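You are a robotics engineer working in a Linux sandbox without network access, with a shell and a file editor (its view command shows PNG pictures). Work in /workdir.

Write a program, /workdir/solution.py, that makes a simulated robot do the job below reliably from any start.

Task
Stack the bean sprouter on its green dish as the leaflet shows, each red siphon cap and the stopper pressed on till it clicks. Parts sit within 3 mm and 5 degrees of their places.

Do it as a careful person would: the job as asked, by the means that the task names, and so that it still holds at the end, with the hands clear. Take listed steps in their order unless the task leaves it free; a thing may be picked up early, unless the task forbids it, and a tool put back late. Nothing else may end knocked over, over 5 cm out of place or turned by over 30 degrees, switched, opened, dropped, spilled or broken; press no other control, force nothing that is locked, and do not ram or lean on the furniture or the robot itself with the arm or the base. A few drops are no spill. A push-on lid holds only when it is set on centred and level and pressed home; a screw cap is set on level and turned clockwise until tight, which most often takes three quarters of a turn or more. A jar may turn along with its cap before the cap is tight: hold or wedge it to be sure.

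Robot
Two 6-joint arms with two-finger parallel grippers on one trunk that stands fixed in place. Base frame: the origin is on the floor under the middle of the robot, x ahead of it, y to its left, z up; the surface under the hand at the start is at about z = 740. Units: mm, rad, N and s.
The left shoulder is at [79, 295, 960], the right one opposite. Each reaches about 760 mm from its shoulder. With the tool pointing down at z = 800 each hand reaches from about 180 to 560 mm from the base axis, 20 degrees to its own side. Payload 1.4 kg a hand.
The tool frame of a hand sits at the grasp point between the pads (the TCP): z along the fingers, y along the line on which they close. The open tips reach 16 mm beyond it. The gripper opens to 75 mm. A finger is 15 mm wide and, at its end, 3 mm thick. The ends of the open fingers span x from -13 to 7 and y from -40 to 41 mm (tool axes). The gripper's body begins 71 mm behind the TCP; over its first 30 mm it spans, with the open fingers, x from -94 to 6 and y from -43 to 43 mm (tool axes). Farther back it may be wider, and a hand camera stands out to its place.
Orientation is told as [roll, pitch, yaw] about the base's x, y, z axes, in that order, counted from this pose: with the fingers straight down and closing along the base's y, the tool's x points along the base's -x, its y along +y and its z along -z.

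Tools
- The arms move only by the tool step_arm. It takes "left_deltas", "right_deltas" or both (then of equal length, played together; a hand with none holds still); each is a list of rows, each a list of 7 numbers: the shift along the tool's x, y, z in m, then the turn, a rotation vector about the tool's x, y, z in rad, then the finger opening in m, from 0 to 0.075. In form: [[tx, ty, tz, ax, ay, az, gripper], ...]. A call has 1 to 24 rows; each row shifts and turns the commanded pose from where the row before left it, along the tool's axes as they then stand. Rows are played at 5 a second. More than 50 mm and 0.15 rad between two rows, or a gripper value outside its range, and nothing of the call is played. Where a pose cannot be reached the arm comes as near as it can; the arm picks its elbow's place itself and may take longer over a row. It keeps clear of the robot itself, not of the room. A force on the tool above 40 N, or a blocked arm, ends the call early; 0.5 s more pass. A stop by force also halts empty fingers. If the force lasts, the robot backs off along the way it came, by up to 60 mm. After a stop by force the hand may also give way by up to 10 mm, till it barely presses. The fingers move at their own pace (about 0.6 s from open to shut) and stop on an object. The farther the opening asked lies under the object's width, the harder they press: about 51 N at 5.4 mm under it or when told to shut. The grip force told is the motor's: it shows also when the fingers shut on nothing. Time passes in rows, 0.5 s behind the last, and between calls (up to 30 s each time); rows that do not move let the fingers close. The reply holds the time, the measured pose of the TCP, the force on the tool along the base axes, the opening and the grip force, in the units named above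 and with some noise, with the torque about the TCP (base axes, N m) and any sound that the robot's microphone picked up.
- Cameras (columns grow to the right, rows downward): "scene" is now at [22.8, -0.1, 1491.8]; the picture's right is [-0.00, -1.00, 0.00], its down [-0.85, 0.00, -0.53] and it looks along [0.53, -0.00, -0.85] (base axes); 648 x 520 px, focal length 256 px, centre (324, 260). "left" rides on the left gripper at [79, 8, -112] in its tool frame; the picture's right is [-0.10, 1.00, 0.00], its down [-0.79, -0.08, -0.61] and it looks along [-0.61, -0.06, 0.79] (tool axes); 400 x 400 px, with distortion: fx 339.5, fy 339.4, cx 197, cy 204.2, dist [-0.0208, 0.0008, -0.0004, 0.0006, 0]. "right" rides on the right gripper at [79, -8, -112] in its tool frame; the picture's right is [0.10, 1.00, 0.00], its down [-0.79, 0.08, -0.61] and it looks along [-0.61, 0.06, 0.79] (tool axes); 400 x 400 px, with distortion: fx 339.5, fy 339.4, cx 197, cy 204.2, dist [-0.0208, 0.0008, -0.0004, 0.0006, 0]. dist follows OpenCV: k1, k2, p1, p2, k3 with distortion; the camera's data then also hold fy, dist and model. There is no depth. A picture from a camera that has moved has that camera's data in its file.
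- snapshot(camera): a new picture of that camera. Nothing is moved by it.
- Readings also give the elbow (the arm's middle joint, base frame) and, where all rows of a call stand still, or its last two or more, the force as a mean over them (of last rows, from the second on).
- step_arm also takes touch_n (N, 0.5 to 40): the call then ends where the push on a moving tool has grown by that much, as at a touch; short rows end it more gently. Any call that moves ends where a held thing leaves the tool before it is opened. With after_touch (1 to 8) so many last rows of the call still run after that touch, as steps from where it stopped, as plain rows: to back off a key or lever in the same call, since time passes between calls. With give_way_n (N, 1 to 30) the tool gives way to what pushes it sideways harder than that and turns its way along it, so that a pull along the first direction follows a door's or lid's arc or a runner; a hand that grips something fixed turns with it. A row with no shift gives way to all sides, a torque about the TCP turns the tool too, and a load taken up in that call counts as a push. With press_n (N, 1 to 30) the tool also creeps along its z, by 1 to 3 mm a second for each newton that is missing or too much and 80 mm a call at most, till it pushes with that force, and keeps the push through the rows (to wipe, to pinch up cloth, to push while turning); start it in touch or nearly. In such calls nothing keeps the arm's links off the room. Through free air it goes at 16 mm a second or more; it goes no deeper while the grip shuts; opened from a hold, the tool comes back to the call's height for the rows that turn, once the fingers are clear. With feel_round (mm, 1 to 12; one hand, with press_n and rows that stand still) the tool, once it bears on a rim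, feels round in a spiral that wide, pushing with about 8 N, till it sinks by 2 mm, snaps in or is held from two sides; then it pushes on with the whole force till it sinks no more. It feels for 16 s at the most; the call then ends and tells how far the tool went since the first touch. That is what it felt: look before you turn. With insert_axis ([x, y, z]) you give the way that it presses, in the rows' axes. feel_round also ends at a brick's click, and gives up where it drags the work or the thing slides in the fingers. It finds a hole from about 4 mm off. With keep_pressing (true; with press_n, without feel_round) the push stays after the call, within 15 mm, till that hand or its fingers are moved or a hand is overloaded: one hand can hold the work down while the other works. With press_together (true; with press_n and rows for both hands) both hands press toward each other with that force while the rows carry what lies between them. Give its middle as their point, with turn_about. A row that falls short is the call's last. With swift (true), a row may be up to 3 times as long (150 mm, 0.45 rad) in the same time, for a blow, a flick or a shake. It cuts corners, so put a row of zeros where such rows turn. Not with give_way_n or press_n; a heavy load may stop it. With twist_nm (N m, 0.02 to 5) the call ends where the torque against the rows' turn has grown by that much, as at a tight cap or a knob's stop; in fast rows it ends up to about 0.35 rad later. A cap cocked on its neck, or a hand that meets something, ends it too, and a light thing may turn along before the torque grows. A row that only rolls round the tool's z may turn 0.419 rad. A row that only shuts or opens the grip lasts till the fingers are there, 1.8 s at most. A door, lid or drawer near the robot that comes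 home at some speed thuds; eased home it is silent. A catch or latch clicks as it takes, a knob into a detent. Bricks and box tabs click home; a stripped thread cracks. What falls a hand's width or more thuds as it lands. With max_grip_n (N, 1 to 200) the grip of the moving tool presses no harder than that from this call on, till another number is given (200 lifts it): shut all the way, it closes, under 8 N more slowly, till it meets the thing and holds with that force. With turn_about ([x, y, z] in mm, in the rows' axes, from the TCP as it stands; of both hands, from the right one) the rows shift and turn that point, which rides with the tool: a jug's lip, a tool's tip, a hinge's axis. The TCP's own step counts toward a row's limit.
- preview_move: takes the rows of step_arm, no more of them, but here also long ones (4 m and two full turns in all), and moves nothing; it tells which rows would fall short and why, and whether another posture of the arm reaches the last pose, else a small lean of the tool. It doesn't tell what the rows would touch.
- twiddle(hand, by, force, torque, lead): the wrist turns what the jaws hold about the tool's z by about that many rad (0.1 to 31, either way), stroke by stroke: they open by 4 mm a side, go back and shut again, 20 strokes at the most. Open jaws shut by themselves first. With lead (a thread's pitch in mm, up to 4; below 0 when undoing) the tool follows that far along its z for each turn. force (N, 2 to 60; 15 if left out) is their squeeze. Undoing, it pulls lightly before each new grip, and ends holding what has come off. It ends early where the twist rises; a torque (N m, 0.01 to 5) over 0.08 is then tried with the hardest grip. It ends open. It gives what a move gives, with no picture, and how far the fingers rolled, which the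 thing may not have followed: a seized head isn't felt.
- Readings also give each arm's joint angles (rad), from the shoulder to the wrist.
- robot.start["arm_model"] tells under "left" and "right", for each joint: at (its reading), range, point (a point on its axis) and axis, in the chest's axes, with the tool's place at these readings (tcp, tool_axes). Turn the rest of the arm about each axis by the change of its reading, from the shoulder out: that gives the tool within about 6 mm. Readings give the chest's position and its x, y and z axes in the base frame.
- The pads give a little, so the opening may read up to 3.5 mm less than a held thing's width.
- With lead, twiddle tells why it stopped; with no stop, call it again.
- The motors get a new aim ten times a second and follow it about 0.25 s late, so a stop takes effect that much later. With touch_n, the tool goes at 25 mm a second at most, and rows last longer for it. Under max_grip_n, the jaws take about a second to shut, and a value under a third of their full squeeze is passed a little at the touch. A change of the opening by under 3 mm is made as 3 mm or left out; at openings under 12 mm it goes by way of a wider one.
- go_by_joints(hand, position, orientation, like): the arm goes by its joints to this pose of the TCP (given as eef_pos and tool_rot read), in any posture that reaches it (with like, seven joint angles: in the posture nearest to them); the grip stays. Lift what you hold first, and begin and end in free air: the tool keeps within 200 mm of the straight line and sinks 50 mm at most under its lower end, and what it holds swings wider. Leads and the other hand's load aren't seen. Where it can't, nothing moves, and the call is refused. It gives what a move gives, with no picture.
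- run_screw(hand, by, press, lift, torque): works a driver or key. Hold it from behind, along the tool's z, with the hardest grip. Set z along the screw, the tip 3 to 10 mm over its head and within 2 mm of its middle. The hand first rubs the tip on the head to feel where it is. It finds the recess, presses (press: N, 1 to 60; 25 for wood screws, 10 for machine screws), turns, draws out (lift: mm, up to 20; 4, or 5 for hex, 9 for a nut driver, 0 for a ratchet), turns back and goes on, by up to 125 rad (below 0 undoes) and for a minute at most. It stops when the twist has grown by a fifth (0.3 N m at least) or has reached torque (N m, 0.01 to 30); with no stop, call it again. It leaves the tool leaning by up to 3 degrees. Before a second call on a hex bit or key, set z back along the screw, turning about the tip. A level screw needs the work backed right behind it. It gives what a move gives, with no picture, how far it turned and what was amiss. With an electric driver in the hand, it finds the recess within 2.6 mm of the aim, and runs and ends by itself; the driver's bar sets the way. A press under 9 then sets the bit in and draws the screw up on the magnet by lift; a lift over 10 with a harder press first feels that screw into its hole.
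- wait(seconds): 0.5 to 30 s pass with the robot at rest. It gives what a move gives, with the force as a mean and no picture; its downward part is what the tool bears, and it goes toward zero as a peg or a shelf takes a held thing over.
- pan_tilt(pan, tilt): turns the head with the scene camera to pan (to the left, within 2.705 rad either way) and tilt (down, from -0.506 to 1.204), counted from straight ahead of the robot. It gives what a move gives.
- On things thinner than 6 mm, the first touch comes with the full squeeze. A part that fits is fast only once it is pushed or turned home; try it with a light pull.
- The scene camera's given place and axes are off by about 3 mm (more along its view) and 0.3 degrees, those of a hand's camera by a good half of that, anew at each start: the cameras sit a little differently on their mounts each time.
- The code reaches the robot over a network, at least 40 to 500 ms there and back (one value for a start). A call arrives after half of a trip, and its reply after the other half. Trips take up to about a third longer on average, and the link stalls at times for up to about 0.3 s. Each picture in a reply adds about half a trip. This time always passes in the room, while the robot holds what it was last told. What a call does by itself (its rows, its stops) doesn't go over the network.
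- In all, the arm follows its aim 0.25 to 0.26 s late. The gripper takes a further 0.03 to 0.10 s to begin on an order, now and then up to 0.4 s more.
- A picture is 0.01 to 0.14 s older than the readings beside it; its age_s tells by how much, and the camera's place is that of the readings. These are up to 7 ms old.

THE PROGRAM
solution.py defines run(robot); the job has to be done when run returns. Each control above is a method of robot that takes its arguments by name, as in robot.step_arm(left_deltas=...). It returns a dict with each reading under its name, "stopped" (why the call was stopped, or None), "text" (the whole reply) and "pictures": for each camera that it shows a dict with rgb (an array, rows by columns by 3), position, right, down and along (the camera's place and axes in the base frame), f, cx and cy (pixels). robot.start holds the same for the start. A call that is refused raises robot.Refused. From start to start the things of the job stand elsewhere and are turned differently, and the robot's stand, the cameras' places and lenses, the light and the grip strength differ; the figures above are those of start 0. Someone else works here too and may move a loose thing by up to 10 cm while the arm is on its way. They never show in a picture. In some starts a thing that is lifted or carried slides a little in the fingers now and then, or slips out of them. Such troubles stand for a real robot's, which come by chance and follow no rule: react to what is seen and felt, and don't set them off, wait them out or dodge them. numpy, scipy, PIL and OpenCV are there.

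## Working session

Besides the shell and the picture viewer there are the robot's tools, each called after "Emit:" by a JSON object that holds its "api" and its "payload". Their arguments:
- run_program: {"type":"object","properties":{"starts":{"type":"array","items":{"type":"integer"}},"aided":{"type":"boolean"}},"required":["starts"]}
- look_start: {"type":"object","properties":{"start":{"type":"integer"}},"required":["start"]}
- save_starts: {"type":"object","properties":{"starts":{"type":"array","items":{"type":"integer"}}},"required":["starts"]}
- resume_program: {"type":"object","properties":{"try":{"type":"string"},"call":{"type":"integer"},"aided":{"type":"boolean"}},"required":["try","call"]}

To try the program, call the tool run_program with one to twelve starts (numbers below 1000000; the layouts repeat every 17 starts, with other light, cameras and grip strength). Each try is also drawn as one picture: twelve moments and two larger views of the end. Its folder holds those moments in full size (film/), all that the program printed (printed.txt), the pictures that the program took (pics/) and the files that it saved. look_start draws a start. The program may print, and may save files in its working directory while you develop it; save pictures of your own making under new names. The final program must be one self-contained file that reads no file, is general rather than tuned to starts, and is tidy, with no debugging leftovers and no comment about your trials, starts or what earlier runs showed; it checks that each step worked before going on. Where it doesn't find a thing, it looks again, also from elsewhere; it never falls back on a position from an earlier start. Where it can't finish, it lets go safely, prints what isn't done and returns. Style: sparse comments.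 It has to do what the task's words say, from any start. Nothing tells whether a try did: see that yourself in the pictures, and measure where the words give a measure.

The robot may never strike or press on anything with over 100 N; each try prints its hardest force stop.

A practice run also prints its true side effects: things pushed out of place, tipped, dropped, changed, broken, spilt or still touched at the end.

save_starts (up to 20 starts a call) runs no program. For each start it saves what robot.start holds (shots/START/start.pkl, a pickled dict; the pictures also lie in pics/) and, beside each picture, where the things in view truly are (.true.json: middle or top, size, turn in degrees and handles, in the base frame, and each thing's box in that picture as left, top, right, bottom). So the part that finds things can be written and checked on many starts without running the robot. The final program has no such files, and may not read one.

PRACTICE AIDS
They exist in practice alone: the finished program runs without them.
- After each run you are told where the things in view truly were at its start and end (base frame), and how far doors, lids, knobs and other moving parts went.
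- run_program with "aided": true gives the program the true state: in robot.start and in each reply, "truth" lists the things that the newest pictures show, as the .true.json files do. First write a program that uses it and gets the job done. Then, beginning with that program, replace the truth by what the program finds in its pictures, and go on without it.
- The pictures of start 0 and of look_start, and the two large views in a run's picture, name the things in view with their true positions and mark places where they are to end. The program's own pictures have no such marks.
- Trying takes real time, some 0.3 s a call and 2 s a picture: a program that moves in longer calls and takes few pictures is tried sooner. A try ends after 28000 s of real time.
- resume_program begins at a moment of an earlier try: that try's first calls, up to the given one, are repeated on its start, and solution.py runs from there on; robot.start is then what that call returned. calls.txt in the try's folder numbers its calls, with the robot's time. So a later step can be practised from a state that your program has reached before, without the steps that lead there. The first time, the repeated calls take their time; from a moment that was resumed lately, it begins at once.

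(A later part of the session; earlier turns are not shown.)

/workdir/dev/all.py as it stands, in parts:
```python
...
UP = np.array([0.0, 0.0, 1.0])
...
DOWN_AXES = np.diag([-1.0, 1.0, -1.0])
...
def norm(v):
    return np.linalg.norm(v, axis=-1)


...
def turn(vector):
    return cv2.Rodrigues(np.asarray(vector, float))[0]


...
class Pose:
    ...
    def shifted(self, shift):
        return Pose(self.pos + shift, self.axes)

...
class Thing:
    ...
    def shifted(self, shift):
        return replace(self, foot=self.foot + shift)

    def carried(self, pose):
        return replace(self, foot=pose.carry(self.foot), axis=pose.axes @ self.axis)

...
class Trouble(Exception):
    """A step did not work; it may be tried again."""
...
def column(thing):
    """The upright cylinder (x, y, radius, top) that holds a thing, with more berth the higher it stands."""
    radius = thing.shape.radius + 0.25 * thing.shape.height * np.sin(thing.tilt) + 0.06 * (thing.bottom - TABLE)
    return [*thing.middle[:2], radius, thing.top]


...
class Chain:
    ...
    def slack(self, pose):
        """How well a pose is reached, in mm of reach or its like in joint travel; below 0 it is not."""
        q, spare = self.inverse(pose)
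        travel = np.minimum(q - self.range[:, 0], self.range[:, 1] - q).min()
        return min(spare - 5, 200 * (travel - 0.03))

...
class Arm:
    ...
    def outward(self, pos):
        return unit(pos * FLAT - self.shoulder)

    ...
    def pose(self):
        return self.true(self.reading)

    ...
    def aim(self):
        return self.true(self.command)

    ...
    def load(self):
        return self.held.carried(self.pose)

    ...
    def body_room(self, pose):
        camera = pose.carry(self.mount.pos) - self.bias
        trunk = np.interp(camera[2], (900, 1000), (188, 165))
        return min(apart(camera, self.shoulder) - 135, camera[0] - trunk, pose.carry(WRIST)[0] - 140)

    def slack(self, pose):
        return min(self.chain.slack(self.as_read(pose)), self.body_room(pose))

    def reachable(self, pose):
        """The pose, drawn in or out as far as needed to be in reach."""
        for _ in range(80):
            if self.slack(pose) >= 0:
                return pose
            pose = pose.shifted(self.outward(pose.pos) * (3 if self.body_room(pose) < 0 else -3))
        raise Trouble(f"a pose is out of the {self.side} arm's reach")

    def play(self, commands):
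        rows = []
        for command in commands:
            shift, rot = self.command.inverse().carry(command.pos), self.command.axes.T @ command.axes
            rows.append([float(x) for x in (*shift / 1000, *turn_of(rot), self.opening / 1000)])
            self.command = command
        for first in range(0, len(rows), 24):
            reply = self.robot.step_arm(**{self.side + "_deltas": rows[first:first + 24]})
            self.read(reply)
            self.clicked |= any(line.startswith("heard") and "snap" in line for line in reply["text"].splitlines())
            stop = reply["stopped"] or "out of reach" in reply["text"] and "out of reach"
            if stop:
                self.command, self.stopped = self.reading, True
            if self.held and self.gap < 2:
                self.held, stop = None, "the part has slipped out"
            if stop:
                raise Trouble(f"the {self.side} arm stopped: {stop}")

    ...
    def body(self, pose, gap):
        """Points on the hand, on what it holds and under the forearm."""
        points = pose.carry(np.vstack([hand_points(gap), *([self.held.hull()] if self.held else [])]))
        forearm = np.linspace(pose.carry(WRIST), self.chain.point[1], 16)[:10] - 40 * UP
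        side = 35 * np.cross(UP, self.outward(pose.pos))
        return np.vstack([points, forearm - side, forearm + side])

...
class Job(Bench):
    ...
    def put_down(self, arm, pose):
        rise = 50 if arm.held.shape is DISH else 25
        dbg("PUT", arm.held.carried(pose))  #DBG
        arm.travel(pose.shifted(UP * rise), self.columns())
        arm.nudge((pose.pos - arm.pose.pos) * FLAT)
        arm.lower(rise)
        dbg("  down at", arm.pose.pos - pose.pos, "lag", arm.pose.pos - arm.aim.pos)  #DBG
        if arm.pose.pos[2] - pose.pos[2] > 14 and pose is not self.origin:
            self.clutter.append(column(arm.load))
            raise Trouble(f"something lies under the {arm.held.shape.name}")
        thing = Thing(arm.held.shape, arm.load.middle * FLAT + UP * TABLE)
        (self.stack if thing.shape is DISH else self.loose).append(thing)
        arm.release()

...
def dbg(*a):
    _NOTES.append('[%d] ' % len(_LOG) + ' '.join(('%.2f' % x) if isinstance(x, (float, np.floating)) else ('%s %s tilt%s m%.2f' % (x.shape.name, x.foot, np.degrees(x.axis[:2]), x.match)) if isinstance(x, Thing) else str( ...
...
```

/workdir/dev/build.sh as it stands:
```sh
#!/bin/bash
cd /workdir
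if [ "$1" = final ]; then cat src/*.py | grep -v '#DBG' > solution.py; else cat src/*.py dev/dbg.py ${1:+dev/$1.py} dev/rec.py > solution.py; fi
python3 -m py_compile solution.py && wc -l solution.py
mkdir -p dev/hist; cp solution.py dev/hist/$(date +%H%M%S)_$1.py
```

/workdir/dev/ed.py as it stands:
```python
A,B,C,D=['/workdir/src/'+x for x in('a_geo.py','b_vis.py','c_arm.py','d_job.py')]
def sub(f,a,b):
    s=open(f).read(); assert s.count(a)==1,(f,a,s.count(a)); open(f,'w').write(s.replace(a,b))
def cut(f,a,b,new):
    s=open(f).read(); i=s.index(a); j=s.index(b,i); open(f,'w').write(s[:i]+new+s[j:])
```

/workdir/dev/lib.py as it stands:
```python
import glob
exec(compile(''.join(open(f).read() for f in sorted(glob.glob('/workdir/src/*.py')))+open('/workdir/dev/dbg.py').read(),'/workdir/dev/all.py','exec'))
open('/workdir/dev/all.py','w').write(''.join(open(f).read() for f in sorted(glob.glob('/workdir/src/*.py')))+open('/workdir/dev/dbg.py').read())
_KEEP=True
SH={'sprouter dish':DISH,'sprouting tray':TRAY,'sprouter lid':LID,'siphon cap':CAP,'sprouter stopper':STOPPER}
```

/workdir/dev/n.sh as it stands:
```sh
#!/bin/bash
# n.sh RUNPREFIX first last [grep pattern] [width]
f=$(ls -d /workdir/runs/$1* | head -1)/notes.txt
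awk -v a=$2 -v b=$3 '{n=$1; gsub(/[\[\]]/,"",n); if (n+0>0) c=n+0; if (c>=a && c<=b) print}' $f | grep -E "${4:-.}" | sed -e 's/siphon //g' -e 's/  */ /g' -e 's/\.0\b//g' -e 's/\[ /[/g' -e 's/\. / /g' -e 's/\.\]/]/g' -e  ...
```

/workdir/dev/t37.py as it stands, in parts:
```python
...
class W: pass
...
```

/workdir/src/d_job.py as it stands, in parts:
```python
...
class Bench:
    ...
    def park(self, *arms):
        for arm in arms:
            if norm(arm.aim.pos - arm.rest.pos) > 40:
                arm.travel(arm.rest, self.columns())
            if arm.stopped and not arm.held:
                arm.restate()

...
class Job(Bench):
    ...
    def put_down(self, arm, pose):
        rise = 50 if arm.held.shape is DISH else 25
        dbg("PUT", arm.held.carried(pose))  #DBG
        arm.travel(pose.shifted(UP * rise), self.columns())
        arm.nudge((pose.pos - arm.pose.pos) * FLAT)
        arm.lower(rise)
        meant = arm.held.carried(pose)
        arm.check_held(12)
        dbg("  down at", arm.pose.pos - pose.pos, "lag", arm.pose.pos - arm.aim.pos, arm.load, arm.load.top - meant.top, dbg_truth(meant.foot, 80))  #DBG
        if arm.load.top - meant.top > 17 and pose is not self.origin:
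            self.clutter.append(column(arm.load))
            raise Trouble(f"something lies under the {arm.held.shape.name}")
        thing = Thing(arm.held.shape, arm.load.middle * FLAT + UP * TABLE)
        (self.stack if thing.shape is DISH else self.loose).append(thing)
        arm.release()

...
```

Emit:
{"api": "run_program", "payload": {"starts": [131,136,137,140,143,144], "aided": true}}

```text
start 131: the program ran to its end; ended at 191 s after 91 calls; force stops 0; side effects: none; picture: runs/031_start131/film.png
truly, at the start (base frame, mm): sprouter dish middle [625.0, 6.0, 760.0], turned -6.0 degrees; sprouting tray middle [455.0, 205.0, 762.0], turned -137.0 degrees; sprouting tray middle [670.0, 194.0, 762.0], turned 77.0 degrees; sprouting tray middle [662.0, -285.0, 762.0], turned -43.0 degrees; sprouter lid middle [462.0, -306.0, 753.0], turned -17.0 degrees; siphon cap middle [467.0, -192.0, 751.0], turned -169.0 degrees; siphon cap middle [403.0, -137.0, 751.0], turned 124.0 degrees; siphon cap middle [510.0, -117.0, 751.0], turned 154.0 degrees; sprouter stopper middle [469.0, 40.0, 752.0], turned 61.0 degrees; lemon cone middle [410.0, -560.0, 765.0], turned -90.0 degrees; squeezer strainer middle [440.0, -450.0, 754.0], turned -90.0 degrees; lime cone middle [410.0, -650.0, 757.0], turned -90.0 degrees; squeezer jug middle [530.0, -570.0, 774.0], turned -90.0 degrees; squeezer cover middle [630.0, -460.0, 777.0], turned -90.0 degrees
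truly, at the end (base frame, mm): sprouter dish middle [468.0, 10.0, 760.0], turned -25.0 degrees; sprouting tray middle [455.0, 205.0, 762.0], turned -137.0 degrees; sprouting tray middle [670.0, 194.0, 762.0], turned 77.0 degrees; sprouting tray middle [662.0, -285.0, 762.0], turned -43.0 degrees; sprouter lid middle [462.0, -306.0, 753.0], turned -17.0 degrees; siphon cap middle [467.0, -192.0, 751.0], turned -169.0 degrees; siphon cap middle [403.0, -137.0, 751.0], turned 124.0 degrees; siphon cap middle [510.0, -117.0, 751.0], turned 154.0 degrees; sprouter stopper middle [538.0, 135.0, 752.0], turned 79.0 degrees; lemon cone middle [410.0, -560.0, 765.0], turned -90.0 degrees; squeezer strainer middle [440.0, -450.0, 754.0], turned -90.0 degrees; lime cone middle [410.0, -650.0, 757.0], turned -90.0 degrees; squeezer jug middle [530.0, -570.0, 774.0], turned -90.0 degrees; squeezer cover middle [630.0, -460.0, 777.0], turned -90.0 degrees
[32] something lies under the dish

start 136: the program ran to its end; ended at 220 s after 95 calls; force stops 0; side effects: none; picture: runs/031_start136/film.png
truly, at the start (base frame, mm): sprouter dish middle [596.0, 84.0, 760.0], turned -179.0 degrees; sprouting tray middle [404.0, 274.0, 762.0], turned -109.0 degrees; sprouting tray middle [645.0, 252.0, 762.0], turned 70.0 degrees; sprouting tray middle [594.0, -196.0, 762.0], turned 13.0 degrees; sprouter lid middle [401.0, -212.0, 753.0], turned 124.0 degrees; siphon cap middle [436.0, 153.0, 751.0], turned -67.0 degrees; siphon cap middle [364.0, 121.0, 751.0], turned 53.0 degrees; siphon cap middle [503.0, -50.0, 751.0], turned 4.0 degrees; sprouter stopper middle [456.0, 87.0, 752.0], turned 174.0 degrees; squeezer strainer middle [390.0, -400.0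, 754.0], turned -90.0 degrees; squeezer cover middle [580.0, -410.0, 777.0], turned -90.0 degrees; lemon cone middle [360.0, -510.0, 765.0], turned -90.0 degrees
truly, at the end (base frame, mm): sprouter dish middle [427.0, -17.0, 760.0], turned -155.0 degrees; sprouting tray middle [404.0, 274.0, 762.0], turned -109.0 degrees; sprouting tray middle [645.0, 252.0, 762.0], turned 70.0 degrees; sprouting tray middle [594.0, -196.0, 762.0], turned 13.0 degrees; sprouter lid middle [401.0, -212.0, 753.0], turned 124.0 degrees; siphon cap middle [436.0, 153.0, 751.0], turned -67.0 degrees; siphon cap middle [364.0, 121.0, 751.0], turned 53.0 degrees; siphon cap middle [478.0, -138.0, 751.0], turned -6.0 degrees; sprouter stopper middle [429.0, 109.0, 752.0], turned 142.0 degrees; lemon cone middle [360.0, -510.0, 765.0], turned -90.0 degrees; lime cone middle [360.0, -600.0, 757.0], turned -90.0 degrees; squeezer strainer middle [390.0, -400.0, 754.0], turned -90.0 degrees; squeezer jug middle [480.0, -520.0, 774.0], turned -90.0 degrees; squeezer cover middle [580.0, -410.0, 777.0], turned -90.0 degrees
[12] the dish is not where it was

start 137: the program ran to its end; ended at 268 s after 111 calls; force stops 0; side effects: none; picture: runs/031_start137/film.png
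truly, at the start (base frame, mm): sprouter dish middle [540.0, -38.0, 760.0], turned 81.0 degrees; sprouting tray middle [310.0, 171.0, 762.0], turned -78.0 degrees; sprouting tray middle [530.0, 203.0, 762.0], turned 81.0 degrees; sprouting tray middle [579.0, -238.0, 762.0], turned 16.0 degrees; sprouter lid middle [342.0, -198.0, 753.0], turned -84.0 degrees; siphon cap middle [339.0, -89.0, 751.0], turned -102.0 degrees; siphon cap middle [332.0, 57.0, 751.0], turned 108.0 degrees; siphon cap middle [355.0, -308.0, 751.0], turned -38.0 degrees; sprouter stopper middle [386.0, -53.0, 752.0], turned -134.0 degrees; squeezer strainer middle [340.0, -450.0, 754.0], turned -90.0 degrees
truly, at the end (base frame, mm): sprouter dish middle [414.0, -1.0, 773.0], turned 114.0 degrees; sprouting tray middle [310.0, 171.0, 762.0], turned -78.0 degrees; sprouting tray middle [530.0, 203.0, 762.0], turned 81.0 degrees; sprouting tray middle [579.0, -238.0, 762.0], turned 16.0 degrees; sprouter lid middle [342.0, -198.0, 753.0], turned -84.0 degrees; siphon cap middle [339.0, -89.0, 751.0], turned -102.0 degrees; siphon cap middle [430.0, 135.0, 751.0], turned 117.0 degrees; siphon cap middle [355.0, -308.0, 751.0], turned -38.0 degrees; lemon cone middle [310.0, -560.0, 765.0], turned -90.0 degrees; squeezer strainer middle [340.0, -450.0, 754.0], turned -90.0 degrees; lime cone middle [310.0, -650.0, 757.0], turned -90.0 degrees; squeezer jug middle [430.0, -570.0, 774.0], turned -90.0 degrees; squeezer cover middle [530.0, -460.0, 777.0], turned -90.0 degrees
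[8] the dish is not where it was; [44] LOOK AROUND ['stopper']; [91] LOOK AROUND ['stopper']

start 140: the program ran to its end; ended at 7 s after 2 calls; force stops 0; side effects: none; picture: runs/031_start140/film.png
truly, at the start (base frame, mm): sprouter dish middle [636.0, 54.0, 760.0], turned 86.0 degrees; sprouting tray middle [441.0, 295.0, 762.0], turned 139.0 degrees; sprouting tray middle [655.0, 274.0, 762.0], turned -123.0 degrees; sprouting tray middle [675.0, -137.0, 762.0], turned 14.0 degrees; sprouter lid middle [493.0, -154.0, 753.0], turned 172.0 degrees; siphon cap middle [410.0, 13.0, 751.0], turned -157.0 degrees; siphon cap middle [438.0, 129.0, 751.0], turned 142.0 degrees; siphon cap middle [390.0, 81.0, 751.0], turned -114.0 degrees; sprouter stopper middle [474.0, 12.0, 752.0], turned -110.0 degrees; squeezer strainer middle [440.0, -350.0, 754.0], turned -90.0 degrees; lemon cone middle [410.0, -460.0, 765.0], turned -90.0 degrees
truly, at the end (base frame, mm): sprouter dish middle [636.0, 54.0, 760.0], turned 86.0 degrees; sprouting tray middle [441.0, 295.0, 762.0], turned 139.0 degrees; sprouting tray middle [655.0, 274.0, 762.0], turned -123.0 degrees; sprouting tray middle [675.0, -137.0, 762.0], turned 14.0 degrees; sprouter lid middle [493.0, -154.0, 753.0], turned 172.0 degrees; siphon cap middle [410.0, 13.0, 751.0], turned -157.0 degrees; siphon cap middle [438.0, 129.0, 751.0], turned 142.0 degrees; siphon cap middle [390.0, 81.0, 751.0], turned -114.0 degrees; sprouter stopper middle [474.0, 12.0, 752.0], turned -110.0 degrees; lemon cone middle [410.0, -460.0, 765.0], turned -90.0 degrees; lime cone middle [410.0, -550.0, 757.0], turned -90.0 degrees; squeezer strainer middle [440.0, -350.0, 754.0], turned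 -90.0 degrees; squeezer jug middle [530.0, -470.0, 774.0], turned -90.0 degrees
Not done: tray, siphon cap, tray, siphon cap, tray, siphon cap, lid, stopper - a pose is out of the left arm's reach
[0] a pose is out of the left arm's reach; [0] a pose is out of the left arm's reach; [0] a pose is out of the left arm's reach; [0] a pose is out of the left arm's reach; [0] a pose is out of the left arm's reach; [0] a pose is out of the left arm's reach; [0] a pose is out of the left arm's reach; [0] a pose is out of the left arm's reach; [0] a pose is out of the left arm's reach; [0] a pose is

start 143: the program ran to its end; ended at 285 s after 136 calls; force stops 0; side effects: none; picture: runs/031_start143/film.png
truly, at the start (base frame, mm): sprouter dish middle [598.0, -52.0, 760.0], turned 26.0 degrees; sprouting tray middle [417.0, 121.0, 762.0], turned 91.0 degrees; sprouting tray middle [610.0, 233.0, 762.0], turned 75.0 degrees; sprouting tray middle [589.0, -241.0, 762.0], turned -177.0 degrees; sprouter lid middle [425.0, -307.0, 753.0], turned 12.0 degrees; siphon cap middle [468.0, 4.0, 751.0], turned 100.0 degrees; siphon cap middle [468.0, -157.0, 751.0], turned 168.0 degrees; siphon cap middle [389.0, -50.0, 751.0], turned 136.0 degrees; sprouter stopper middle [461.0, -64.0, 752.0], turned 85.0 degrees; squeezer strainer middle [440.0, -450.0, 754.0], turned -90.0 degrees
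truly, at the end (base frame, mm): sprouter dish middle [509.0, -14.0, 760.0], turned -23.0 degrees; sprouting tray middle [417.0, 121.0, 762.0], turned 91.0 degrees; sprouting tray middle [610.0, 233.0, 762.0], turned 75.0 degrees; sprouting tray middle [589.0, -241.0, 762.0], turned -177.0 degrees; sprouter lid middle [425.0, -307.0, 753.0], turned 12.0 degrees; siphon cap middle [406.0, -102.0, 751.0], turned 94.0 degrees; siphon cap middle [468.0, -157.0, 751.0], turned 168.0 degrees; siphon cap middle [389.0, -50.0, 751.0], turned 136.0 degrees; sprouter stopper middle [407.0, -161.0, 752.0], turned 77.0 degrees; lemon cone middle [410.0, -560.0, 765.0], turned -90.0 degrees; squeezer strainer middle [440.0, -450.0, 754.0], turned -90.0 degrees; lime cone middle [410.0, -650.0, 757.0], turned -90.0 degrees; squeezer jug middle [530.0, -570.0, 774.0], turned -90.0 degrees; squeezer cover middle [630.0, -460.0, 777.0], turned -90.0 degrees
[7] the dish is not where it was; [37] something lies under the dish; [111] the left arm stopped: the part has slipped out

start 144: the program ran to its end; ended at 203 s after 91 calls; force stops 0; side effects: none; picture: runs/031_start144/film.png
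truly, at the start (base frame, mm): sprouter dish middle [547.0, 52.0, 760.0], turned -67.0 degrees; sprouting tray middle [302.0, 242.0, 762.0], turned -5.0 degrees; sprouting tray middle [524.0, 246.0, 762.0], turned 26.0 degrees; sprouting tray middle [523.0, -254.0, 762.0], turned 92.0 degrees; sprouter lid middle [344.0, -228.0, 753.0], turned 73.0 degrees; siphon cap middle [300.0, -63.0, 751.0], turned -117.0 degrees; siphon cap middle [411.0, 123.0, 751.0], turned 31.0 degrees; siphon cap middle [341.0, 86.0, 751.0], turned 129.0 degrees; sprouter stopper middle [361.0, -23.0, 752.0], turned 164.0 degrees; squeezer strainer middle [340.0, -400.0, 754.0], turned -90.0 degrees; squeezer cover middle [530.0, -410.0, 777.0], turned -90.0 degrees; lemon cone middle [310.0, -510.0, 765.0], turned -90.0 degrees
truly, at the end (base frame, mm): sprouter dish middle [469.0, 19.0, 760.0], turned -84.0 degrees; sprouting tray middle [302.0, 242.0, 762.0], turned -5.0 degrees; sprouting tray middle [524.0, 246.0, 762.0], turned 26.0 degrees; sprouting tray middle [523.0, -254.0, 762.0], turned 92.0 degrees; sprouter lid middle [344.0, -228.0, 753.0], turned 73.0 degrees; siphon cap middle [300.0, -63.0, 751.0], turned -117.0 degrees; siphon cap middle [443.0, 148.0, 751.0], turned 7.0 degrees; siphon cap middle [341.0, 86.0, 751.0], turned 129.0 degrees; sprouter stopper middle [349.0, -19.0, 752.0], turned 165.0 degrees; lemon cone middle [310.0, -510.0, 765.0], turned -90.0 degrees; lime cone middle [310.0, -600.0, 757.0], turned -90.0 degrees; squeezer strainer middle [340.0, -400.0, 754.0], turned -90.0 degrees; squeezer jug middle [430.0, -520.0, 774.0], turned -90.0 degrees; squeezer cover middle [530.0, -410.0, 777.0], turned -90.0 degrees
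[30] something lies under the dish
```

```bash
cd /workdir && for s in 136 137 143; do dev/n.sh 031_start$s 0 13 . 150 | cut -c1-150; done; for s in 131 136 137 143 144; do dev/n.sh 031_start$s 0 50 'TEST|down at' 220; done; cd dev; cat > t41.py <<'E'
from lib import *
import pickle
start,LOG=pickle.load(open('/workdir/runs/031_start140/log.pkl','rb'))
class R: pass
r=R(); r.start=start; j=Job(r)
for a in j.arms:
    print(a.side,a.pose.pos,start[a.side+'_tool_rot'],a.joints,a.chain.slack(a.pose),a.body_room(a.pose),a.chain.range.tolist())
E
python3 t41.py
```

```text
[4] survey dish [594.8 86.3 740] m0.96 | lid [401.6 -210.9 740] m0.91 tray [647.3 255.8 740] m0.91 tray [595.3 -193.6 740] m0.91 tray [406.3 277 740] 
[7] sees left dish [596.3 83.2 742.5] tilt[0 0.9] m0.88 [0 0 0] [0 0 0]
[12] sees right None [0 0 0] [0 0 0]
[12] TROUBLE the dish is not where it was
[5] survey dish [531.8 -30.4 740] m0.96 | lid [338.2 -191.2 740] m0.94 tray [520.2 207.9 740] m0.99 tray [573.3 -228.6 740] m0.96 tray [304.3 175.2 74
[8] sees left None [0 0 0] [0 0 0]
[8] TROUBLE the dish is not where it was
[11] survey dish [595.3 10.9 740] m0.92 | lid [338.2 -191.2 740] m0.94 tray [520.3 208 740] m0.99 tray [304.3 175.2 740] m0.96 tray [573.3 -228.6 740]
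[4] survey dish [597.6 -50.4 740] m0.97 | lid [427.5 -305.7 740] m0.94 tray [419.8 121.6 740] m1.00 tray [611.2 233.9 740] m0.94 tray [591 -239.3 740]
[7] sees left None [0 0 0] [0 0 0]
[7] TROUBLE the dish is not where it was
[10] survey dish [643.7 38.3 740] m0.94 | lid [427.6 -305.7 740] m0.94 tray [419.8 121.6 740] m1.00 tray [611.4 234 740] m0.94 tray [591.1 -239.3 740]
[13] sees left dish [644.3 37.1 741.5] tilt[-0 -0.7] m0.84 [0 0 0] [0 0 0]
[13] TEST UNDER [496 32 740] [-22 12 -0]
[32] down at [11.4 15.7 14.1] lag [6.1 6.6 21.7] dish [505 47.5 760.9] tilt[2.4 -3.3] m0.69 25.50 stopper 483 76 738 t5 ; dish 507 44 754 t5
[37] down at [11.4 6.6 0.4] lag [-4.1 -1.2 9.3] dish [625.3 11.2 745.2] tilt[4 1.4] m0.63 -0.77 
[26] TEST UNDER [508 92 740] [-48 -2 0]
[42] down at [9.4 8 3.2] lag [2.3 -3.3 12] dish [519.9 101.9 742] tilt[0 0.3] m0.62 2.32 dish 519 97 740 t0
[22] TEST UNDER [400 -4 740] [-16 -44 0]
[38] down at [8.5 9.9 13.6] lag [1.3 -0.7 19.2] dish [408 5.5 753.5] tilt[0.6 0.6] m0.78 14.46 stopper 391 -49 738 t10 ; dish 416 -5 745 t10
[21] TEST UNDER [508 -76 740] [-42 12 -0]
[37] down at [9.5 -7.4 16.9] lag [1.9 3.9 24.9] dish [515.6 -86 760.7] tilt[5.7 3.8] m0.75 28.31 stopper 470 -79 738 t6 ; dish 517 -81 749 t7
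[42] down at [-0.1 0.3 7.3] lag [-2.2 5.1 15.6] dish [644 37.4 743] tilt[2.1 0.6] m0.91 -6.13 
[15] TEST UNDER [400 8 740] [-42 -28 0]
[30] down at [4.2 -7.4 13.7] lag [-0.2 2 17.9] dish [400.6 0.3 758.7] tilt[4 2.7] m0.78 24.12 stopper 361 -30 739 t4 ; dish 412 -3 752 t5
[35] down at [-0.6 2.4 3.4] lag [-8 7.1 8.9] dish [530.9 60.5 745.4] tilt[4.6 0.2] m0.79 1.30 
left [ 273.1  191.5 1029.4] [-0.005, 0.0, 0.0] [0.396, 0.04, 0.0, 1.588, 1.511, 1.566, 0.396] -1.3426244054935255 28.19999999999999 [[-2.58309, 3.01942], [-1.53589, 2.05949], [0.03491, 3.05433], [-1.53589, 1.53589], [0.03491, 3.10669], [-2.05949, 2.05949]]
right [318.6 -92.7 960.8] [-0.002, 0.009, 0.004] [0.599, 0.375, 0.0, 1.457, 1.318, 1.567, 0.595] 37.07100523025276 75.59999999999997 [[-2.58309, 3.01942], [-1.53589, 2.05949], [0.03491, 3.05433], [-1.53589, 1.53589], [0.03491, 3.10669], [-2.05949, 2.05949]]
```

```bash
cd /workdir && PYTHONPATH=dev python3 - <<'E'
from ed import *
cut(D,'        meant = arm.held.carried(pose)\n','            self.clutter.append(column(arm.load))','''        dbg("  down at", arm.pose.pos - pose.pos, "lag", arm.pose.pos - arm.aim.pos)  #DBG
        if arm.pose.pos[2] - pose.pos[2] > 11 and pose is not self.origin:
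''')
cut(C,'    def reachable(self, pose):','    def play(self','''    def reachable(self, pose):
        """The pose, drawn in, pushed out or leaned as far as needed to be in reach."""
        for _ in range(100):
            if self.slack(pose) >= 0:
                return pose
            out = self.outward(pose.pos)
            leaned = Pose(pose.pos, turn(0.006 * np.cross(out, UP)) @ pose.axes)
            pose = max(pose.shifted(3 * out), pose.shifted(-3 * out), leaned, key=self.slack)
        raise Trouble(f"a pose is out of the {self.side} arm's reach")

''')
E
cd dev; cat > t42.py <<'E'
from lib import *
import pickle,os
if not os.path.exists('starts.pkl'):
    S={}
    for f in glob.glob('/workdir/shots/*/start.pkl'): S[int(f.split('/')[-2])]=pickle.load(open(f,'rb'))
    for d in glob.glob('/workdir/runs/0[1-9]*'):
        n=int(d.split('start')[1])
        if n in S or n==23: continue
        try: S[n]=pickle.load(open(d+'/log.pkl','rb'))[0]; S[n]['left_eef_pos']
        except Exception: S.pop(n,None)
    pickle.dump(S,open('starts.pkl','wb'))
S=pickle.load(open('starts.pkl','rb')); print(len(S))
class R: pass
rows=[]
for n,s in S.items():
    r=R(); r.start=s; j=Job(r); a,b=j.arms
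    rows.append([*a.pose.pos,a.chain.slack(a.pose),a.body_room(a.pose),*b.pose.pos,b.chain.slack(b.pose),b.body_room(b.pose),norm(a.body(a.pose,75)[:,None]-b.body(b.pose,75)).min(),*s['chest position'],*np.degrees(s['head pan, tilt'])])
print(np.percentile(rows,[0,5,50,95,100],axis=0))
E
python3 t42.py
```

```text
109
[[ 243.2   55.5  958.7   -1.3   -2.2  233.9 -557.5  956.6    2.1   -8.2   64.8   -0.2   -0.2  959.8  -19.6   46.5]
 [ 264.2   92.5  959.2    4.4   19.3  252.6 -474.8  957.7    7.2    9.6  104.    -0.1   -0.1  959.8  -10.2   51.6]
 [ 313.4  185.   960.8   41.9   60.1  306.2 -118.5  960.6   41.4   61.8  170.1    0.     0.   960.     3.5   59.8]
 [ 362.9  435.7 1019.6   54.   110.   345.   -50.8 1016.7   55.    95.   505.9    0.2    0.2  960.2   17.3   62.3]
 [ 379.4  483.1 1029.4   54.8  122.5  361.5  -35.4 1024.    55.9  110.1  712.9    0.2    0.4  960.4   24.4   67.5]]
```

```bash
cd /workdir/dev; cat > t43.py <<'E'
from t37 import *
import t37
t37.FULL=True
S=list(pickle.load(open('starts.pkl','rb')).values()); rng=np.random.default_rng(0)
class R: pass
n=bad=0; worst=[]
for k in range(700):
    r=R(); r.start=S[k%len(S)]; j=W.job=Job(r); W.rows=0; W.slack=99; W.arms=(999,)
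    if k>=len(S):
      for a in j.arms:
        while True:
            p=Pose(np.array([rng.uniform(215,400),a.sign*rng.uniform(20,600),rng.uniform(940,1060)]),DOWN_AXES)
            if a.chain.slack(p)>-6: break
        a.reading=a.command=p
    a,b=j.arms; d0=norm(a.body(a.pose,75)[:,None]-b.body(b.pose,75)).min(); p0=[a.pose.pos,b.pose.pos]
    try: j.park(*j.arms); worst.append((W.arms[0]-min(d0,80),W.slack,W.rows))
    except Trouble as e: print(k,e,*p0)
print(np.percentile(worst,[0,5,50,100],axis=0))
E
python3 t43.py | tail -30
```

```text
[[-26.2  -2.1   0. ]
 [ 27.1   0.4  21. ]
 [344.9  16.1  37. ]
 [919.   99.   57. ]]
```

```bash
cd /workdir; sed -i "s|^STARTS=.*|STARTS=list(pickle.load(open('starts.pkl','rb')).values())|" dev/t37.py; dev/build.sh; cd dev; (OMP_NUM_THREADS=1 nohup nice python3 t37.py 1000 1600 > k2.txt 2>&1 &)
```

```text
1427 solution.py
```

Emit:
{"api": "run_program", "payload": {"starts": [140,132,133,134,135,138,139,141,142,145,146,147], "aided": true}}

```text
start 140: the program ran to its end; ended at 830 s after 428 calls; force stops 0; side effects: none; picture: runs/032_start140/film.png
truly, at the start (base frame, mm): sprouter dish middle [636.0, 54.0, 760.0], turned 86.0 degrees; sprouting tray middle [441.0, 295.0, 762.0], turned 139.0 degrees; sprouting tray middle [655.0, 274.0, 762.0], turned -123.0 degrees; sprouting tray middle [675.0, -137.0, 762.0], turned 14.0 degrees; sprouter lid middle [493.0, -154.0, 753.0], turned 172.0 degrees; siphon cap middle [410.0, 13.0, 751.0], turned -157.0 degrees; siphon cap middle [438.0, 129.0, 751.0], turned 142.0 degrees; siphon cap middle [390.0, 81.0, 751.0], turned -114.0 degrees; sprouter stopper middle [474.0, 12.0, 752.0], turned -110.0 degrees; squeezer strainer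 middle [440.0, -350.0, 754.0], turned -90.0 degrees; lemon cone middle [410.0, -460.0, 765.0], turned -90.0 degrees
truly, at the end (base frame, mm): sprouter dish middle [539.0, 0.0, 760.0], turned 49.0 degrees; sprouting tray middle [538.0, 0.0, 795.0], turned 115.0 degrees; sprouting tray middle [537.0, -1.0, 832.0], turned -167.0 degrees; sprouting tray middle [538.0, -1.0, 869.0], turned 56.0 degrees; sprouter lid middle [539.0, 0.0, 897.0], turned -175.0 degrees; sprouter stopper middle [539.0, 0.0, 912.0], turned -107.0 degrees; lemon cone middle [410.0, -460.0, 765.0], turned -90.0 degrees; lime cone middle [410.0, -550.0, 757.0], turned -90.0 degrees; squeezer strainer middle [440.0, -350.0, 754.0], turned -90.0 degrees; squeezer jug middle [530.0, -470.0, 774.0], turned -90.0 degrees
[59] the tray is not where it was

start 132: the program ran to its end; ended at 745 s after 407 calls; force stops 0; side effects: none; picture: runs/032_start132/film.png
truly, at the start (base frame, mm): sprouter dish middle [481.0, 45.0, 760.0], turned -91.0 degrees; sprouting tray middle [375.0, 243.0, 762.0], turned -87.0 degrees; sprouting tray middle [563.0, 257.0, 762.0], turned -71.0 degrees; sprouting tray middle [574.0, -180.0, 762.0], turned -177.0 degrees; sprouter lid middle [368.0, -157.0, 753.0], turned -161.0 degrees; siphon cap middle [268.0, 27.0, 751.0], turned 149.0 degrees; siphon cap middle [619.0, 96.0, 751.0], turned -31.0 degrees; siphon cap middle [316.0, 139.0, 751.0], turned 77.0 degrees; sprouter stopper middle [586.0, -18.0, 752.0], turned 117.0 degrees; lemon cone middle [310.0, -460.0, 765.0], turned -90.0 degrees; lime cone middle [310.0, -550.0, 757.0], turned -90.0 degrees; squeezer strainer middle [340.0, -350.0, 754.0], turned -90.0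 degrees; squeezer jug middle [430.0, -470.0, 774.0], turned -90.0 degrees; squeezer cover middle [530.0, -360.0, 777.0], turned -90.0 degrees
truly, at the end (base frame, mm): sprouter dish middle [454.0, -20.0, 760.0], turned -91.0 degrees; sprouting tray middle [453.0, -20.0, 795.0], turned -105.0 degrees; sprouting tray middle [453.0, -19.0, 832.0], turned -94.0 degrees; sprouting tray middle [452.0, -19.0, 869.0], turned -145.0 degrees; sprouter lid middle [453.0, -19.0, 897.0], turned -170.0 degrees; sprouter stopper middle [453.0, -19.0, 912.0], turned 136.0 degrees; lemon cone middle [310.0, -460.0, 765.0], turned -90.0 degrees; lime cone middle [310.0, -550.0, 757.0], turned -90.0 degrees; squeezer jug middle [430.0, -470.0, 774.0], turned -90.0 degrees; squeezer strainer middle [340.0, -350.0, 754.0], turned -90.0 degrees; squeezer cover middle [530.0, -360.0, 777.0], turned -90.0 degrees

start 133: the program ran to its end; ended at 770 s after 470 calls; force stops 0; side effects: none; picture: runs/032_start133/film.png
truly, at the start (base frame, mm): sprouter dish middle [510.0, 20.0, 760.0], turned -90.0 degrees; sprouting tray middle [376.0, 226.0, 762.0], turned -88.0 degrees; sprouting tray middle [570.0, 205.0, 762.0], turned -90.0 degrees; sprouting tray middle [626.0, -164.0, 762.0], turned 111.0 degrees; sprouter lid middle [383.0, -254.0, 753.0], turned 174.0 degrees; siphon cap middle [588.0, 326.0, 751.0], turned -147.0 degrees; siphon cap middle [409.0, 66.0, 751.0], turned 120.0 degrees; siphon cap middle [665.0, 63.0, 751.0], turned -84.0 degrees; sprouter stopper middle [409.0, -63.0, 752.0], turned 47.0 degrees; squeezer strainer middle [390.0, -400.0, 754.0], turned -90.0 degrees; squeezer cover middle [580.0, -410.0, 777.0],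 turned -90.0 degrees; lemon cone middle [360.0, -510.0, 765.0], turned -90.0 degrees; squeezer jug middle [480.0, -520.0, 774.0], turned -90.0 degrees
truly, at the end (base frame, mm): sprouter dish middle [441.0, -46.0, 760.0], turned -111.0 degrees; sprouting tray middle [441.0, -45.0, 795.0], turned -108.0 degrees; sprouting tray middle [440.0, -46.0, 832.0], turned -113.0 degrees; sprouting tray middle [441.0, -45.0, 869.0], turned 143.0 degrees; sprouter lid middle [441.0, -44.0, 897.0], turned -162.0 degrees; sprouter stopper middle [441.0, -44.0, 912.0], turned 48.0 degrees; lemon cone middle [360.0, -510.0, 765.0], turned -90.0 degrees; lime cone middle [360.0, -600.0, 757.0], turned -90.0 degrees; squeezer strainer middle [390.0, -400.0, 754.0], turned -90.0 degrees; squeezer jug middle [480.0, -520.0, 774.0], turned -90.0 degrees; squeezer cover middle [580.0, -410.0, 777.0], turned -90.0 degrees

start 134: the program ran to its end; ended at 909 s after 548 calls; force stops 0; side effects: none; picture: runs/032_start134/film.png
truly, at the start (base frame, mm): sprouter dish middle [541.0, -96.0, 760.0], turned -176.0 degrees; sprouting tray middle [438.0, 152.0, 762.0], turned 179.0 degrees; sprouting tray middle [621.0, 137.0, 762.0], turned 96.0 degrees; sprouting tray middle [658.0, -318.0, 762.0], turned -60.0 degrees; sprouter lid middle [452.0, -349.0, 753.0], turned 102.0 degrees; siphon cap middle [405.0, -171.0, 751.0], turned 78.0 degrees; siphon cap middle [403.0, 4.0, 751.0], turned -105.0 degrees; siphon cap middle [490.0, 41.0, 751.0], turned -60.0 degrees; sprouter stopper middle [435.0, -72.0, 752.0], turned -93.0 degrees; squeezer strainer middle [440.0, -500.0, 754.0], turned -90.0 degrees
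truly, at the end (base frame, mm): sprouter dish middle [447.0, -21.0, 760.0], turned -160.0 degrees; sprouting tray middle [447.0, -20.0, 795.0], turned 169.0 degrees; sprouting tray middle [446.0, -20.0, 832.0], turned 68.0 degrees; sprouting tray middle [447.0, -20.0, 869.0], turned -7.0 degrees; sprouter lid middle [447.0, -20.0, 897.0], turned 143.0 degrees; sprouter stopper middle [447.0, -20.0, 912.0], turned -45.0 degrees; lemon cone middle [410.0, -610.0, 765.0], turned -90.0 degrees; squeezer strainer middle [440.0, -500.0, 754.0], turned -90.0 degrees; lime cone middle [410.0, -700.0, 757.0], turned -90.0 degrees; squeezer jug middle [530.0, -620.0, 774.0], turned -90.0 degrees; squeezer cover middle [630.0, -510.0, 777.0], turned -90.0 degrees

start 135: the program ran to its end; ended at 840 s after 472 calls; force stops 0; side effects: none; picture: runs/032_start135/film.png
truly, at the start (base frame, mm): sprouter dish middle [517.0, 22.0, 760.0], turned -91.0 degrees; sprouting tray middle [375.0, 214.0, 762.0], turned -41.0 degrees; sprouting tray middle [627.0, 220.0, 762.0], turned -29.0 degrees; sprouting tray middle [616.0, -273.0, 762.0], turned -169.0 degrees; sprouter lid middle [409.0, -223.0, 753.0], turned 175.0 degrees; siphon cap middle [556.0, -148.0, 751.0], turned 48.0 degrees; siphon cap middle [392.0, -2.0, 751.0], turned -144.0 degrees; siphon cap middle [604.0, -99.0, 751.0], turned 70.0 degrees; sprouter stopper middle [501.0, 144.0, 752.0], turned 105.0 degrees; lemon cone middle [360.0, -510.0, 765.0], turned -90.0 degrees; squeezer strainer middle [390.0, -400.0, 754.0], turned -90.0 degrees; lime cone middle [360.0, -600.0, 757.0], turned -90.0 degrees; squeezer jug middle [480.0, -520.0, 774.0], turned -90.0 degrees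; squeezer cover middle [580.0, -410.0, 777.0], turned -90.0 degrees
truly, at the end (base frame, mm): sprouter dish middle [419.0, 25.0, 760.0], turned -107.0 degrees; sprouting tray middle [417.0, 24.0, 795.0], turned -52.0 degrees; sprouting tray middle [417.0, 24.0, 832.0], turned -70.0 degrees; sprouting tray middle [418.0, 25.0, 869.0], turned -69.0 degrees; sprouter lid middle [419.0, 25.0, 897.0], turned -146.0 degrees; sprouter stopper middle [419.0, 25.0, 912.0], turned 86.0 degrees; lemon cone middle [360.0, -510.0, 765.0], turned -90.0 degrees; lime cone middle [360.0, -600.0, 757.0], turned -90.0 degrees; squeezer strainer middle [390.0, -400.0, 754.0], turned -90.0 degrees; squeezer jug middle [480.0, -520.0, 774.0], turned -90.0 degrees; squeezer cover middle [580.0, -410.0, 777.0], turned -90.0 degrees
[336] the lid is not where it was

start 138: the program ran to its end; ended at 913 s after 460 calls; force stops 0; side effects: none; picture: runs/032_start138/film.png
truly, at the start (base frame, mm): sprouter dish middle [510.0, 70.0, 760.0], turned -90.0 degrees; sprouting tray middle [397.0, 276.0, 762.0], turned -5.0 degrees; sprouting tray middle [607.0, 351.0, 762.0], turned 32.0 degrees; sprouting tray middle [634.0, -119.0, 762.0], turned -59.0 degrees; sprouter lid middle [425.0, -168.0, 753.0], turned -179.0 degrees; siphon cap middle [622.0, 84.0, 751.0], turned -59.0 degrees; siphon cap middle [529.0, 217.0, 751.0], turned -1.0 degrees; siphon cap middle [699.0, 181.0, 751.0], turned 168.0 degrees; sprouter stopper middle [300.0, 100.0, 752.0], turned 57.0 degrees; squeezer strainer middle [390.0, -350.0, 754.0], turned -90.0 degrees; squeezer cover middle [580.0, -360.0, 777.0], turned -90.0 degrees; lemon cone middle [360.0, -460.0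, 765.0], turned -90.0 degrees
truly, at the end (base frame, mm): sprouter dish middle [410.0, 1.0, 760.0], turned -97.0 degrees; sprouting tray middle [410.0, 1.0, 795.0], turned -34.0 degrees; sprouting tray middle [409.0, 2.0, 832.0], turned -15.0 degrees; sprouting tray middle [409.0, 1.0, 869.0], turned -14.0 degrees; sprouter lid middle [411.0, 1.0, 897.0], turned -158.0 degrees; sprouter stopper middle [411.0, 1.0, 912.0], turned 21.0 degrees; lemon cone middle [360.0, -460.0, 765.0], turned -90.0 degrees; lime cone middle [360.0, -550.0, 757.0], turned -90.0 degrees; squeezer strainer middle [390.0, -350.0, 754.0], turned -90.0 degrees; squeezer jug middle [480.0, -470.0, 774.0], turned -90.0 degrees; squeezer cover middle [580.0, -360.0, 777.0], turned -90.0 degrees
[352] no click was heard

start 139: the program ran to its end; ended at 816 s after 449 calls; force stops 0; side effects: none; picture: runs/032_start139/film.png
truly, at the start (base frame, mm): sprouter dish middle [558.0, 103.0, 760.0], turned -120.0 degrees; sprouting tray middle [388.0, 312.0, 762.0], turned 155.0 degrees; sprouting tray middle [567.0, 326.0, 762.0], turned -89.0 degrees; sprouting tray middle [613.0, -101.0, 762.0], turned 72.0 degrees; sprouter lid middle [359.0, -115.0, 753.0], turned 35.0 degrees; siphon cap middle [559.0, 222.0, 751.0], turned -178.0 degrees; siphon cap middle [304.0, 9.0, 751.0], turned 66.0 degrees; siphon cap middle [379.0, 91.0, 751.0], turned 169.0 degrees; sprouter stopper middle [488.0, -182.0, 752.0], turned 96.0 degrees; squeezer strainer middle [390.0, -350.0, 754.0], turned -90.0 degrees; squeezer cover middle [580.0, -360.0, 777.0], turned -90.0 degrees; lemon cone middle [360.0, -460.0, 765.0], turned -90.0 degrees; squeezer jug middle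 [480.0, -470.0, 774.0], turned -90.0 degrees
truly, at the end (base frame, mm): sprouter dish middle [470.0, 18.0, 760.0], turned -136.0 degrees; sprouting tray middle [469.0, 18.0, 795.0], turned 128.0 degrees; sprouting tray middle [469.0, 18.0, 832.0], turned -119.0 degrees; sprouting tray middle [470.0, 18.0, 869.0], turned 113.0 degrees; sprouter lid middle [471.0, 18.0, 897.0], turned 54.0 degrees; sprouter stopper middle [471.0, 18.0, 912.0], turned 116.0 degrees; lemon cone middle [360.0, -460.0, 765.0], turned -90.0 degrees; lime cone middle [360.0, -550.0, 757.0], turned -90.0 degrees; squeezer strainer middle [390.0, -350.0, 754.0], turned -90.0 degrees; squeezer jug middle [480.0, -470.0, 774.0], turned -90.0 degrees; squeezer cover middle [580.0, -360.0, 777.0], turned -90.0 degrees
[26] the left arm stopped: the part has slipped out

start 141: the program ran to its end; ended at 699 s after 397 calls; force stops 0; side effects: none; picture: runs/032_start141/film.png
truly, at the start (base frame, mm): sprouter dish middle [511.0, 131.0, 760.0], turned -90.0 degrees; sprouting tray middle [394.0, 380.0, 762.0], turned -3.0 degrees; sprouting tray middle [584.0, 299.0, 762.0], turned -106.0 degrees; sprouting tray middle [646.0, -103.0, 762.0], turned 106.0 degrees; sprouter lid middle [375.0, -60.0, 753.0], turned -112.0 degrees; siphon cap middle [379.0, 279.0, 751.0], turned -31.0 degrees; siphon cap middle [509.0, -21.0, 751.0], turned -133.0 degrees; siphon cap middle [526.0, -106.0, 751.0], turned -88.0 degrees; sprouter stopper middle [381.0, 193.0, 752.0], turned 178.0 degrees; lemon cone middle [360.0, -410.0, 765.0], turned -90.0 degrees; lime cone middle [360.0, -500.0, 757.0], turned -90.0 degrees; squeezer strainer middle [390.0, -300.0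, 754.0], turned -90.0 degrees; squeezer jug middle [480.0, -420.0, 774.0], turned -90.0 degrees; squeezer cover middle [580.0, -310.0, 777.0], turned -90.0 degrees
truly, at the end (base frame, mm): sprouter dish middle [444.0, 94.0, 760.0], turned -84.0 degrees; sprouting tray middle [443.0, 94.0, 795.0], turned -32.0 degrees; sprouting tray middle [443.0, 95.0, 832.0], turned -129.0 degrees; sprouting tray middle [444.0, 94.0, 869.0], turned 149.0 degrees; sprouter lid middle [444.0, 93.0, 897.0], turned -90.0 degrees; sprouter stopper middle [444.0, 93.0, 912.0], turned -152.0 degrees; lime cone middle [360.0, -500.0, 757.0], turned -90.0 degrees; lemon cone middle [360.0, -410.0, 765.0], turned -90.0 degrees; squeezer jug middle [480.0, -420.0, 774.0], turned -90.0 degrees; squeezer strainer middle [390.0, -300.0, 754.0], turned -90.0 degrees; squeezer cover middle [580.0, -310.0, 777.0], turned -90.0 degrees

start 142: the program ran to its end; ended at 767 s after 412 calls; force stops 0; side effects: none; picture: runs/032_start142/film.png
truly, at the start (base frame, mm): sprouter dish middle [503.0, 38.0, 760.0], turned -2.0 degrees; sprouting tray middle [311.0, 301.0, 762.0], turned -11.0 degrees; sprouting tray middle [515.0, 353.0, 762.0], turned -31.0 degrees; sprouting tray middle [559.0, -176.0, 762.0], turned 108.0 degrees; sprouter lid middle [354.0, -175.0, 753.0], turned 31.0 degrees; siphon cap middle [330.0, 38.0, 751.0], turned -86.0 degrees; siphon cap middle [622.0, 151.0, 751.0], turned 18.0 degrees; siphon cap middle [289.0, 122.0, 751.0], turned -21.0 degrees; sprouter stopper middle [407.0, 139.0, 752.0], turned 153.0 degrees; squeezer strainer middle [340.0, -350.0, 754.0], turned -90.0 degrees; squeezer cover middle [530.0, -360.0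, 777.0], turned -90.0 degrees
truly, at the end (base frame, mm): sprouter dish middle [451.0, -13.0, 760.0], turned -9.0 degrees; sprouting tray middle [451.0, -13.0, 795.0], turned -30.0 degrees; sprouting tray middle [451.0, -14.0, 832.0], turned -65.0 degrees; sprouting tray middle [451.0, -13.0, 869.0], turned 133.0 degrees; sprouter lid middle [452.0, -12.0, 897.0], turned 44.0 degrees; sprouter stopper middle [452.0, -12.0, 912.0], turned 129.0 degrees; lemon cone middle [310.0, -460.0, 765.0], turned -90.0 degrees; lime cone middle [310.0, -550.0, 757.0], turned -90.0 degrees; squeezer jug middle [430.0, -470.0, 774.0], turned -90.0 degrees; squeezer strainer middle [340.0, -350.0, 754.0], turned -90.0 degrees; squeezer cover middle [530.0, -360.0, 777.0], turned -90.0 degrees

start 145: the program ran to its end; ended at 725 s after 407 calls; force stops 0; side effects: none; picture: runs/032_start145/film.png
truly, at the start (base frame, mm): sprouter dish middle [489.0, 106.0, 760.0], turned -76.0 degrees; sprouting tray middle [323.0, 291.0, 762.0], turned 85.0 degrees; sprouting tray middle [553.0, 305.0, 762.0], turned 72.0 degrees; sprouting tray middle [546.0, -150.0, 762.0], turned 92.0 degrees; sprouter lid middle [354.0, -188.0, 753.0], turned -68.0 degrees; siphon cap middle [486.0, -4.0, 751.0], turned -173.0 degrees; siphon cap middle [412.0, -44.0, 751.0], turned 140.0 degrees; siphon cap middle [356.0, -23.0, 751.0], turned -114.0 degrees; sprouter stopper middle [276.0, -68.0, 752.0], turned 7.0 degrees; squeezer strainer middle [340.0, -350.0, 754.0], turned -90.0 degrees; lemon cone middle [310.0, -460.0, 765.0], turned -90.0 degrees; squeezer cover middle [530.0, -360.0, 777.0], turned -90.0 degrees
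truly, at the end (base frame, mm): sprouter dish middle [452.0, 72.0, 760.0], turned -73.0 degrees; sprouting tray middle [451.0, 72.0, 795.0], turned 69.0 degrees; sprouting tray middle [450.0, 71.0, 832.0], turned 52.0 degrees; sprouting tray middle [451.0, 71.0, 869.0], turned 108.0 degrees; sprouter lid middle [451.0, 71.0, 897.0], turned -46.0 degrees; sprouter stopper middle [451.0, 71.0, 912.0], turned 36.0 degrees; lemon cone middle [310.0, -460.0, 765.0], turned -90.0 degrees; lime cone middle [310.0, -550.0, 757.0], turned -90.0 degrees; squeezer strainer middle [340.0, -350.0, 754.0], turned -90.0 degrees; squeezer jug middle [430.0, -470.0, 774.0], turned -90.0 degrees; squeezer cover middle [530.0, -360.0, 777.0], turned -90.0 degrees

start 146: the program ran to its end; ended at 836 s after 474 calls; force stops 0; side effects: none; picture: runs/032_start146/film.png
truly, at the start (base frame, mm): sprouter dish middle [606.0, 71.0, 760.0], turned 157.0 degrees; sprouting tray middle [407.0, 368.0, 762.0], turned 171.0 degrees; sprouting tray middle [644.0, 333.0, 762.0], turned 136.0 degrees; sprouting tray middle [651.0, -122.0, 762.0], turned -107.0 degrees; sprouter lid middle [438.0, -135.0, 753.0], turned 82.0 degrees; siphon cap middle [522.0, 428.0, 751.0], turned -168.0 degrees; siphon cap middle [468.0, 108.0, 751.0], turned -65.0 degrees; siphon cap middle [424.0, 109.0, 751.0], turned 37.0 degrees; sprouter stopper middle [378.0, 19.0, 752.0], turned 142.0 degrees; squeezer strainer middle [440.0, -300.0, 754.0], turned -90.0 degrees; lemon cone middle [410.0, -410.0, 765.0], turned -90.0 degrees; squeezer cover middle [630.0, -310.0, 777.0], turned -90.0 degrees; squeezer jug middle [530.0, -420.0, 774.0], turned -90.0 degrees
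truly, at the end (base frame, mm): sprouter dish middle [505.0, 18.0, 760.0], turned 134.0 degrees; sprouting tray middle [504.0, 18.0, 795.0], turned 140.0 degrees; sprouting tray middle [504.0, 18.0, 832.0], turned 98.0 degrees; sprouting tray middle [505.0, 19.0, 869.0], turned -75.0 degrees; sprouter lid middle [505.0, 19.0, 897.0], turned 94.0 degrees; sprouter stopper middle [505.0, 19.0, 912.0], turned 122.0 degrees; lemon cone middle [410.0, -410.0, 765.0], turned -90.0 degrees; lime cone middle [410.0, -500.0, 757.0], turned -90.0 degrees; squeezer strainer middle [440.0, -300.0, 754.0], turned -90.0 degrees; squeezer jug middle [530.0, -420.0, 774.0], turned -90.0 degrees

start 147: the program ran to its end; ended at 903 s after 512 calls; force stops 0; side effects: none; picture: runs/032_start147/film.png
truly, at the start (base frame, mm): sprouter dish middle [577.0, -44.0, 760.0], turned 87.0 degrees; sprouting tray middle [423.0, 158.0, 762.0], turned -65.0 degrees; sprouting tray middle [617.0, 203.0, 762.0], turned 96.0 degrees; sprouting tray middle [642.0, -232.0, 762.0], turned 8.0 degrees; sprouter lid middle [383.0, -271.0, 753.0], turned -155.0 degrees; siphon cap middle [393.0, -58.0, 751.0], turned 103.0 degrees; siphon cap middle [319.0, -41.0, 751.0], turned -16.0 degrees; siphon cap middle [400.0, 22.0, 751.0], turned 48.0 degrees; sprouter stopper middle [533.0, -227.0, 752.0], turned -67.0 degrees; squeezer strainer middle [390.0, -450.0, 754.0], turned -90.0 degrees
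truly, at the end (base frame, mm): sprouter dish middle [442.0, -10.0, 760.0], turned 112.0 degrees; sprouting tray middle [441.0, -10.0, 795.0], turned -69.0 degrees; sprouting tray middle [439.0, -11.0, 832.0], turned 58.0 degrees; sprouting tray middle [441.0, -10.0, 869.0], turned 59.0 degrees; sprouter lid middle [441.0, -9.0, 897.0], turned -124.0 degrees; sprouter stopper middle [441.0, -9.0, 912.0], turned -38.0 degrees; lemon cone middle [360.0, -560.0, 765.0], turned -90.0 degrees; squeezer strainer middle [390.0, -450.0, 754.0], turned -90.0 degrees; lime cone middle [360.0, -650.0, 757.0], turned -90.0 degrees; squeezer jug middle [480.0, -570.0, 774.0], turned -90.0 degrees; squeezer cover middle [580.0, -460.0, 777.0], turned -90.0 degrees
```

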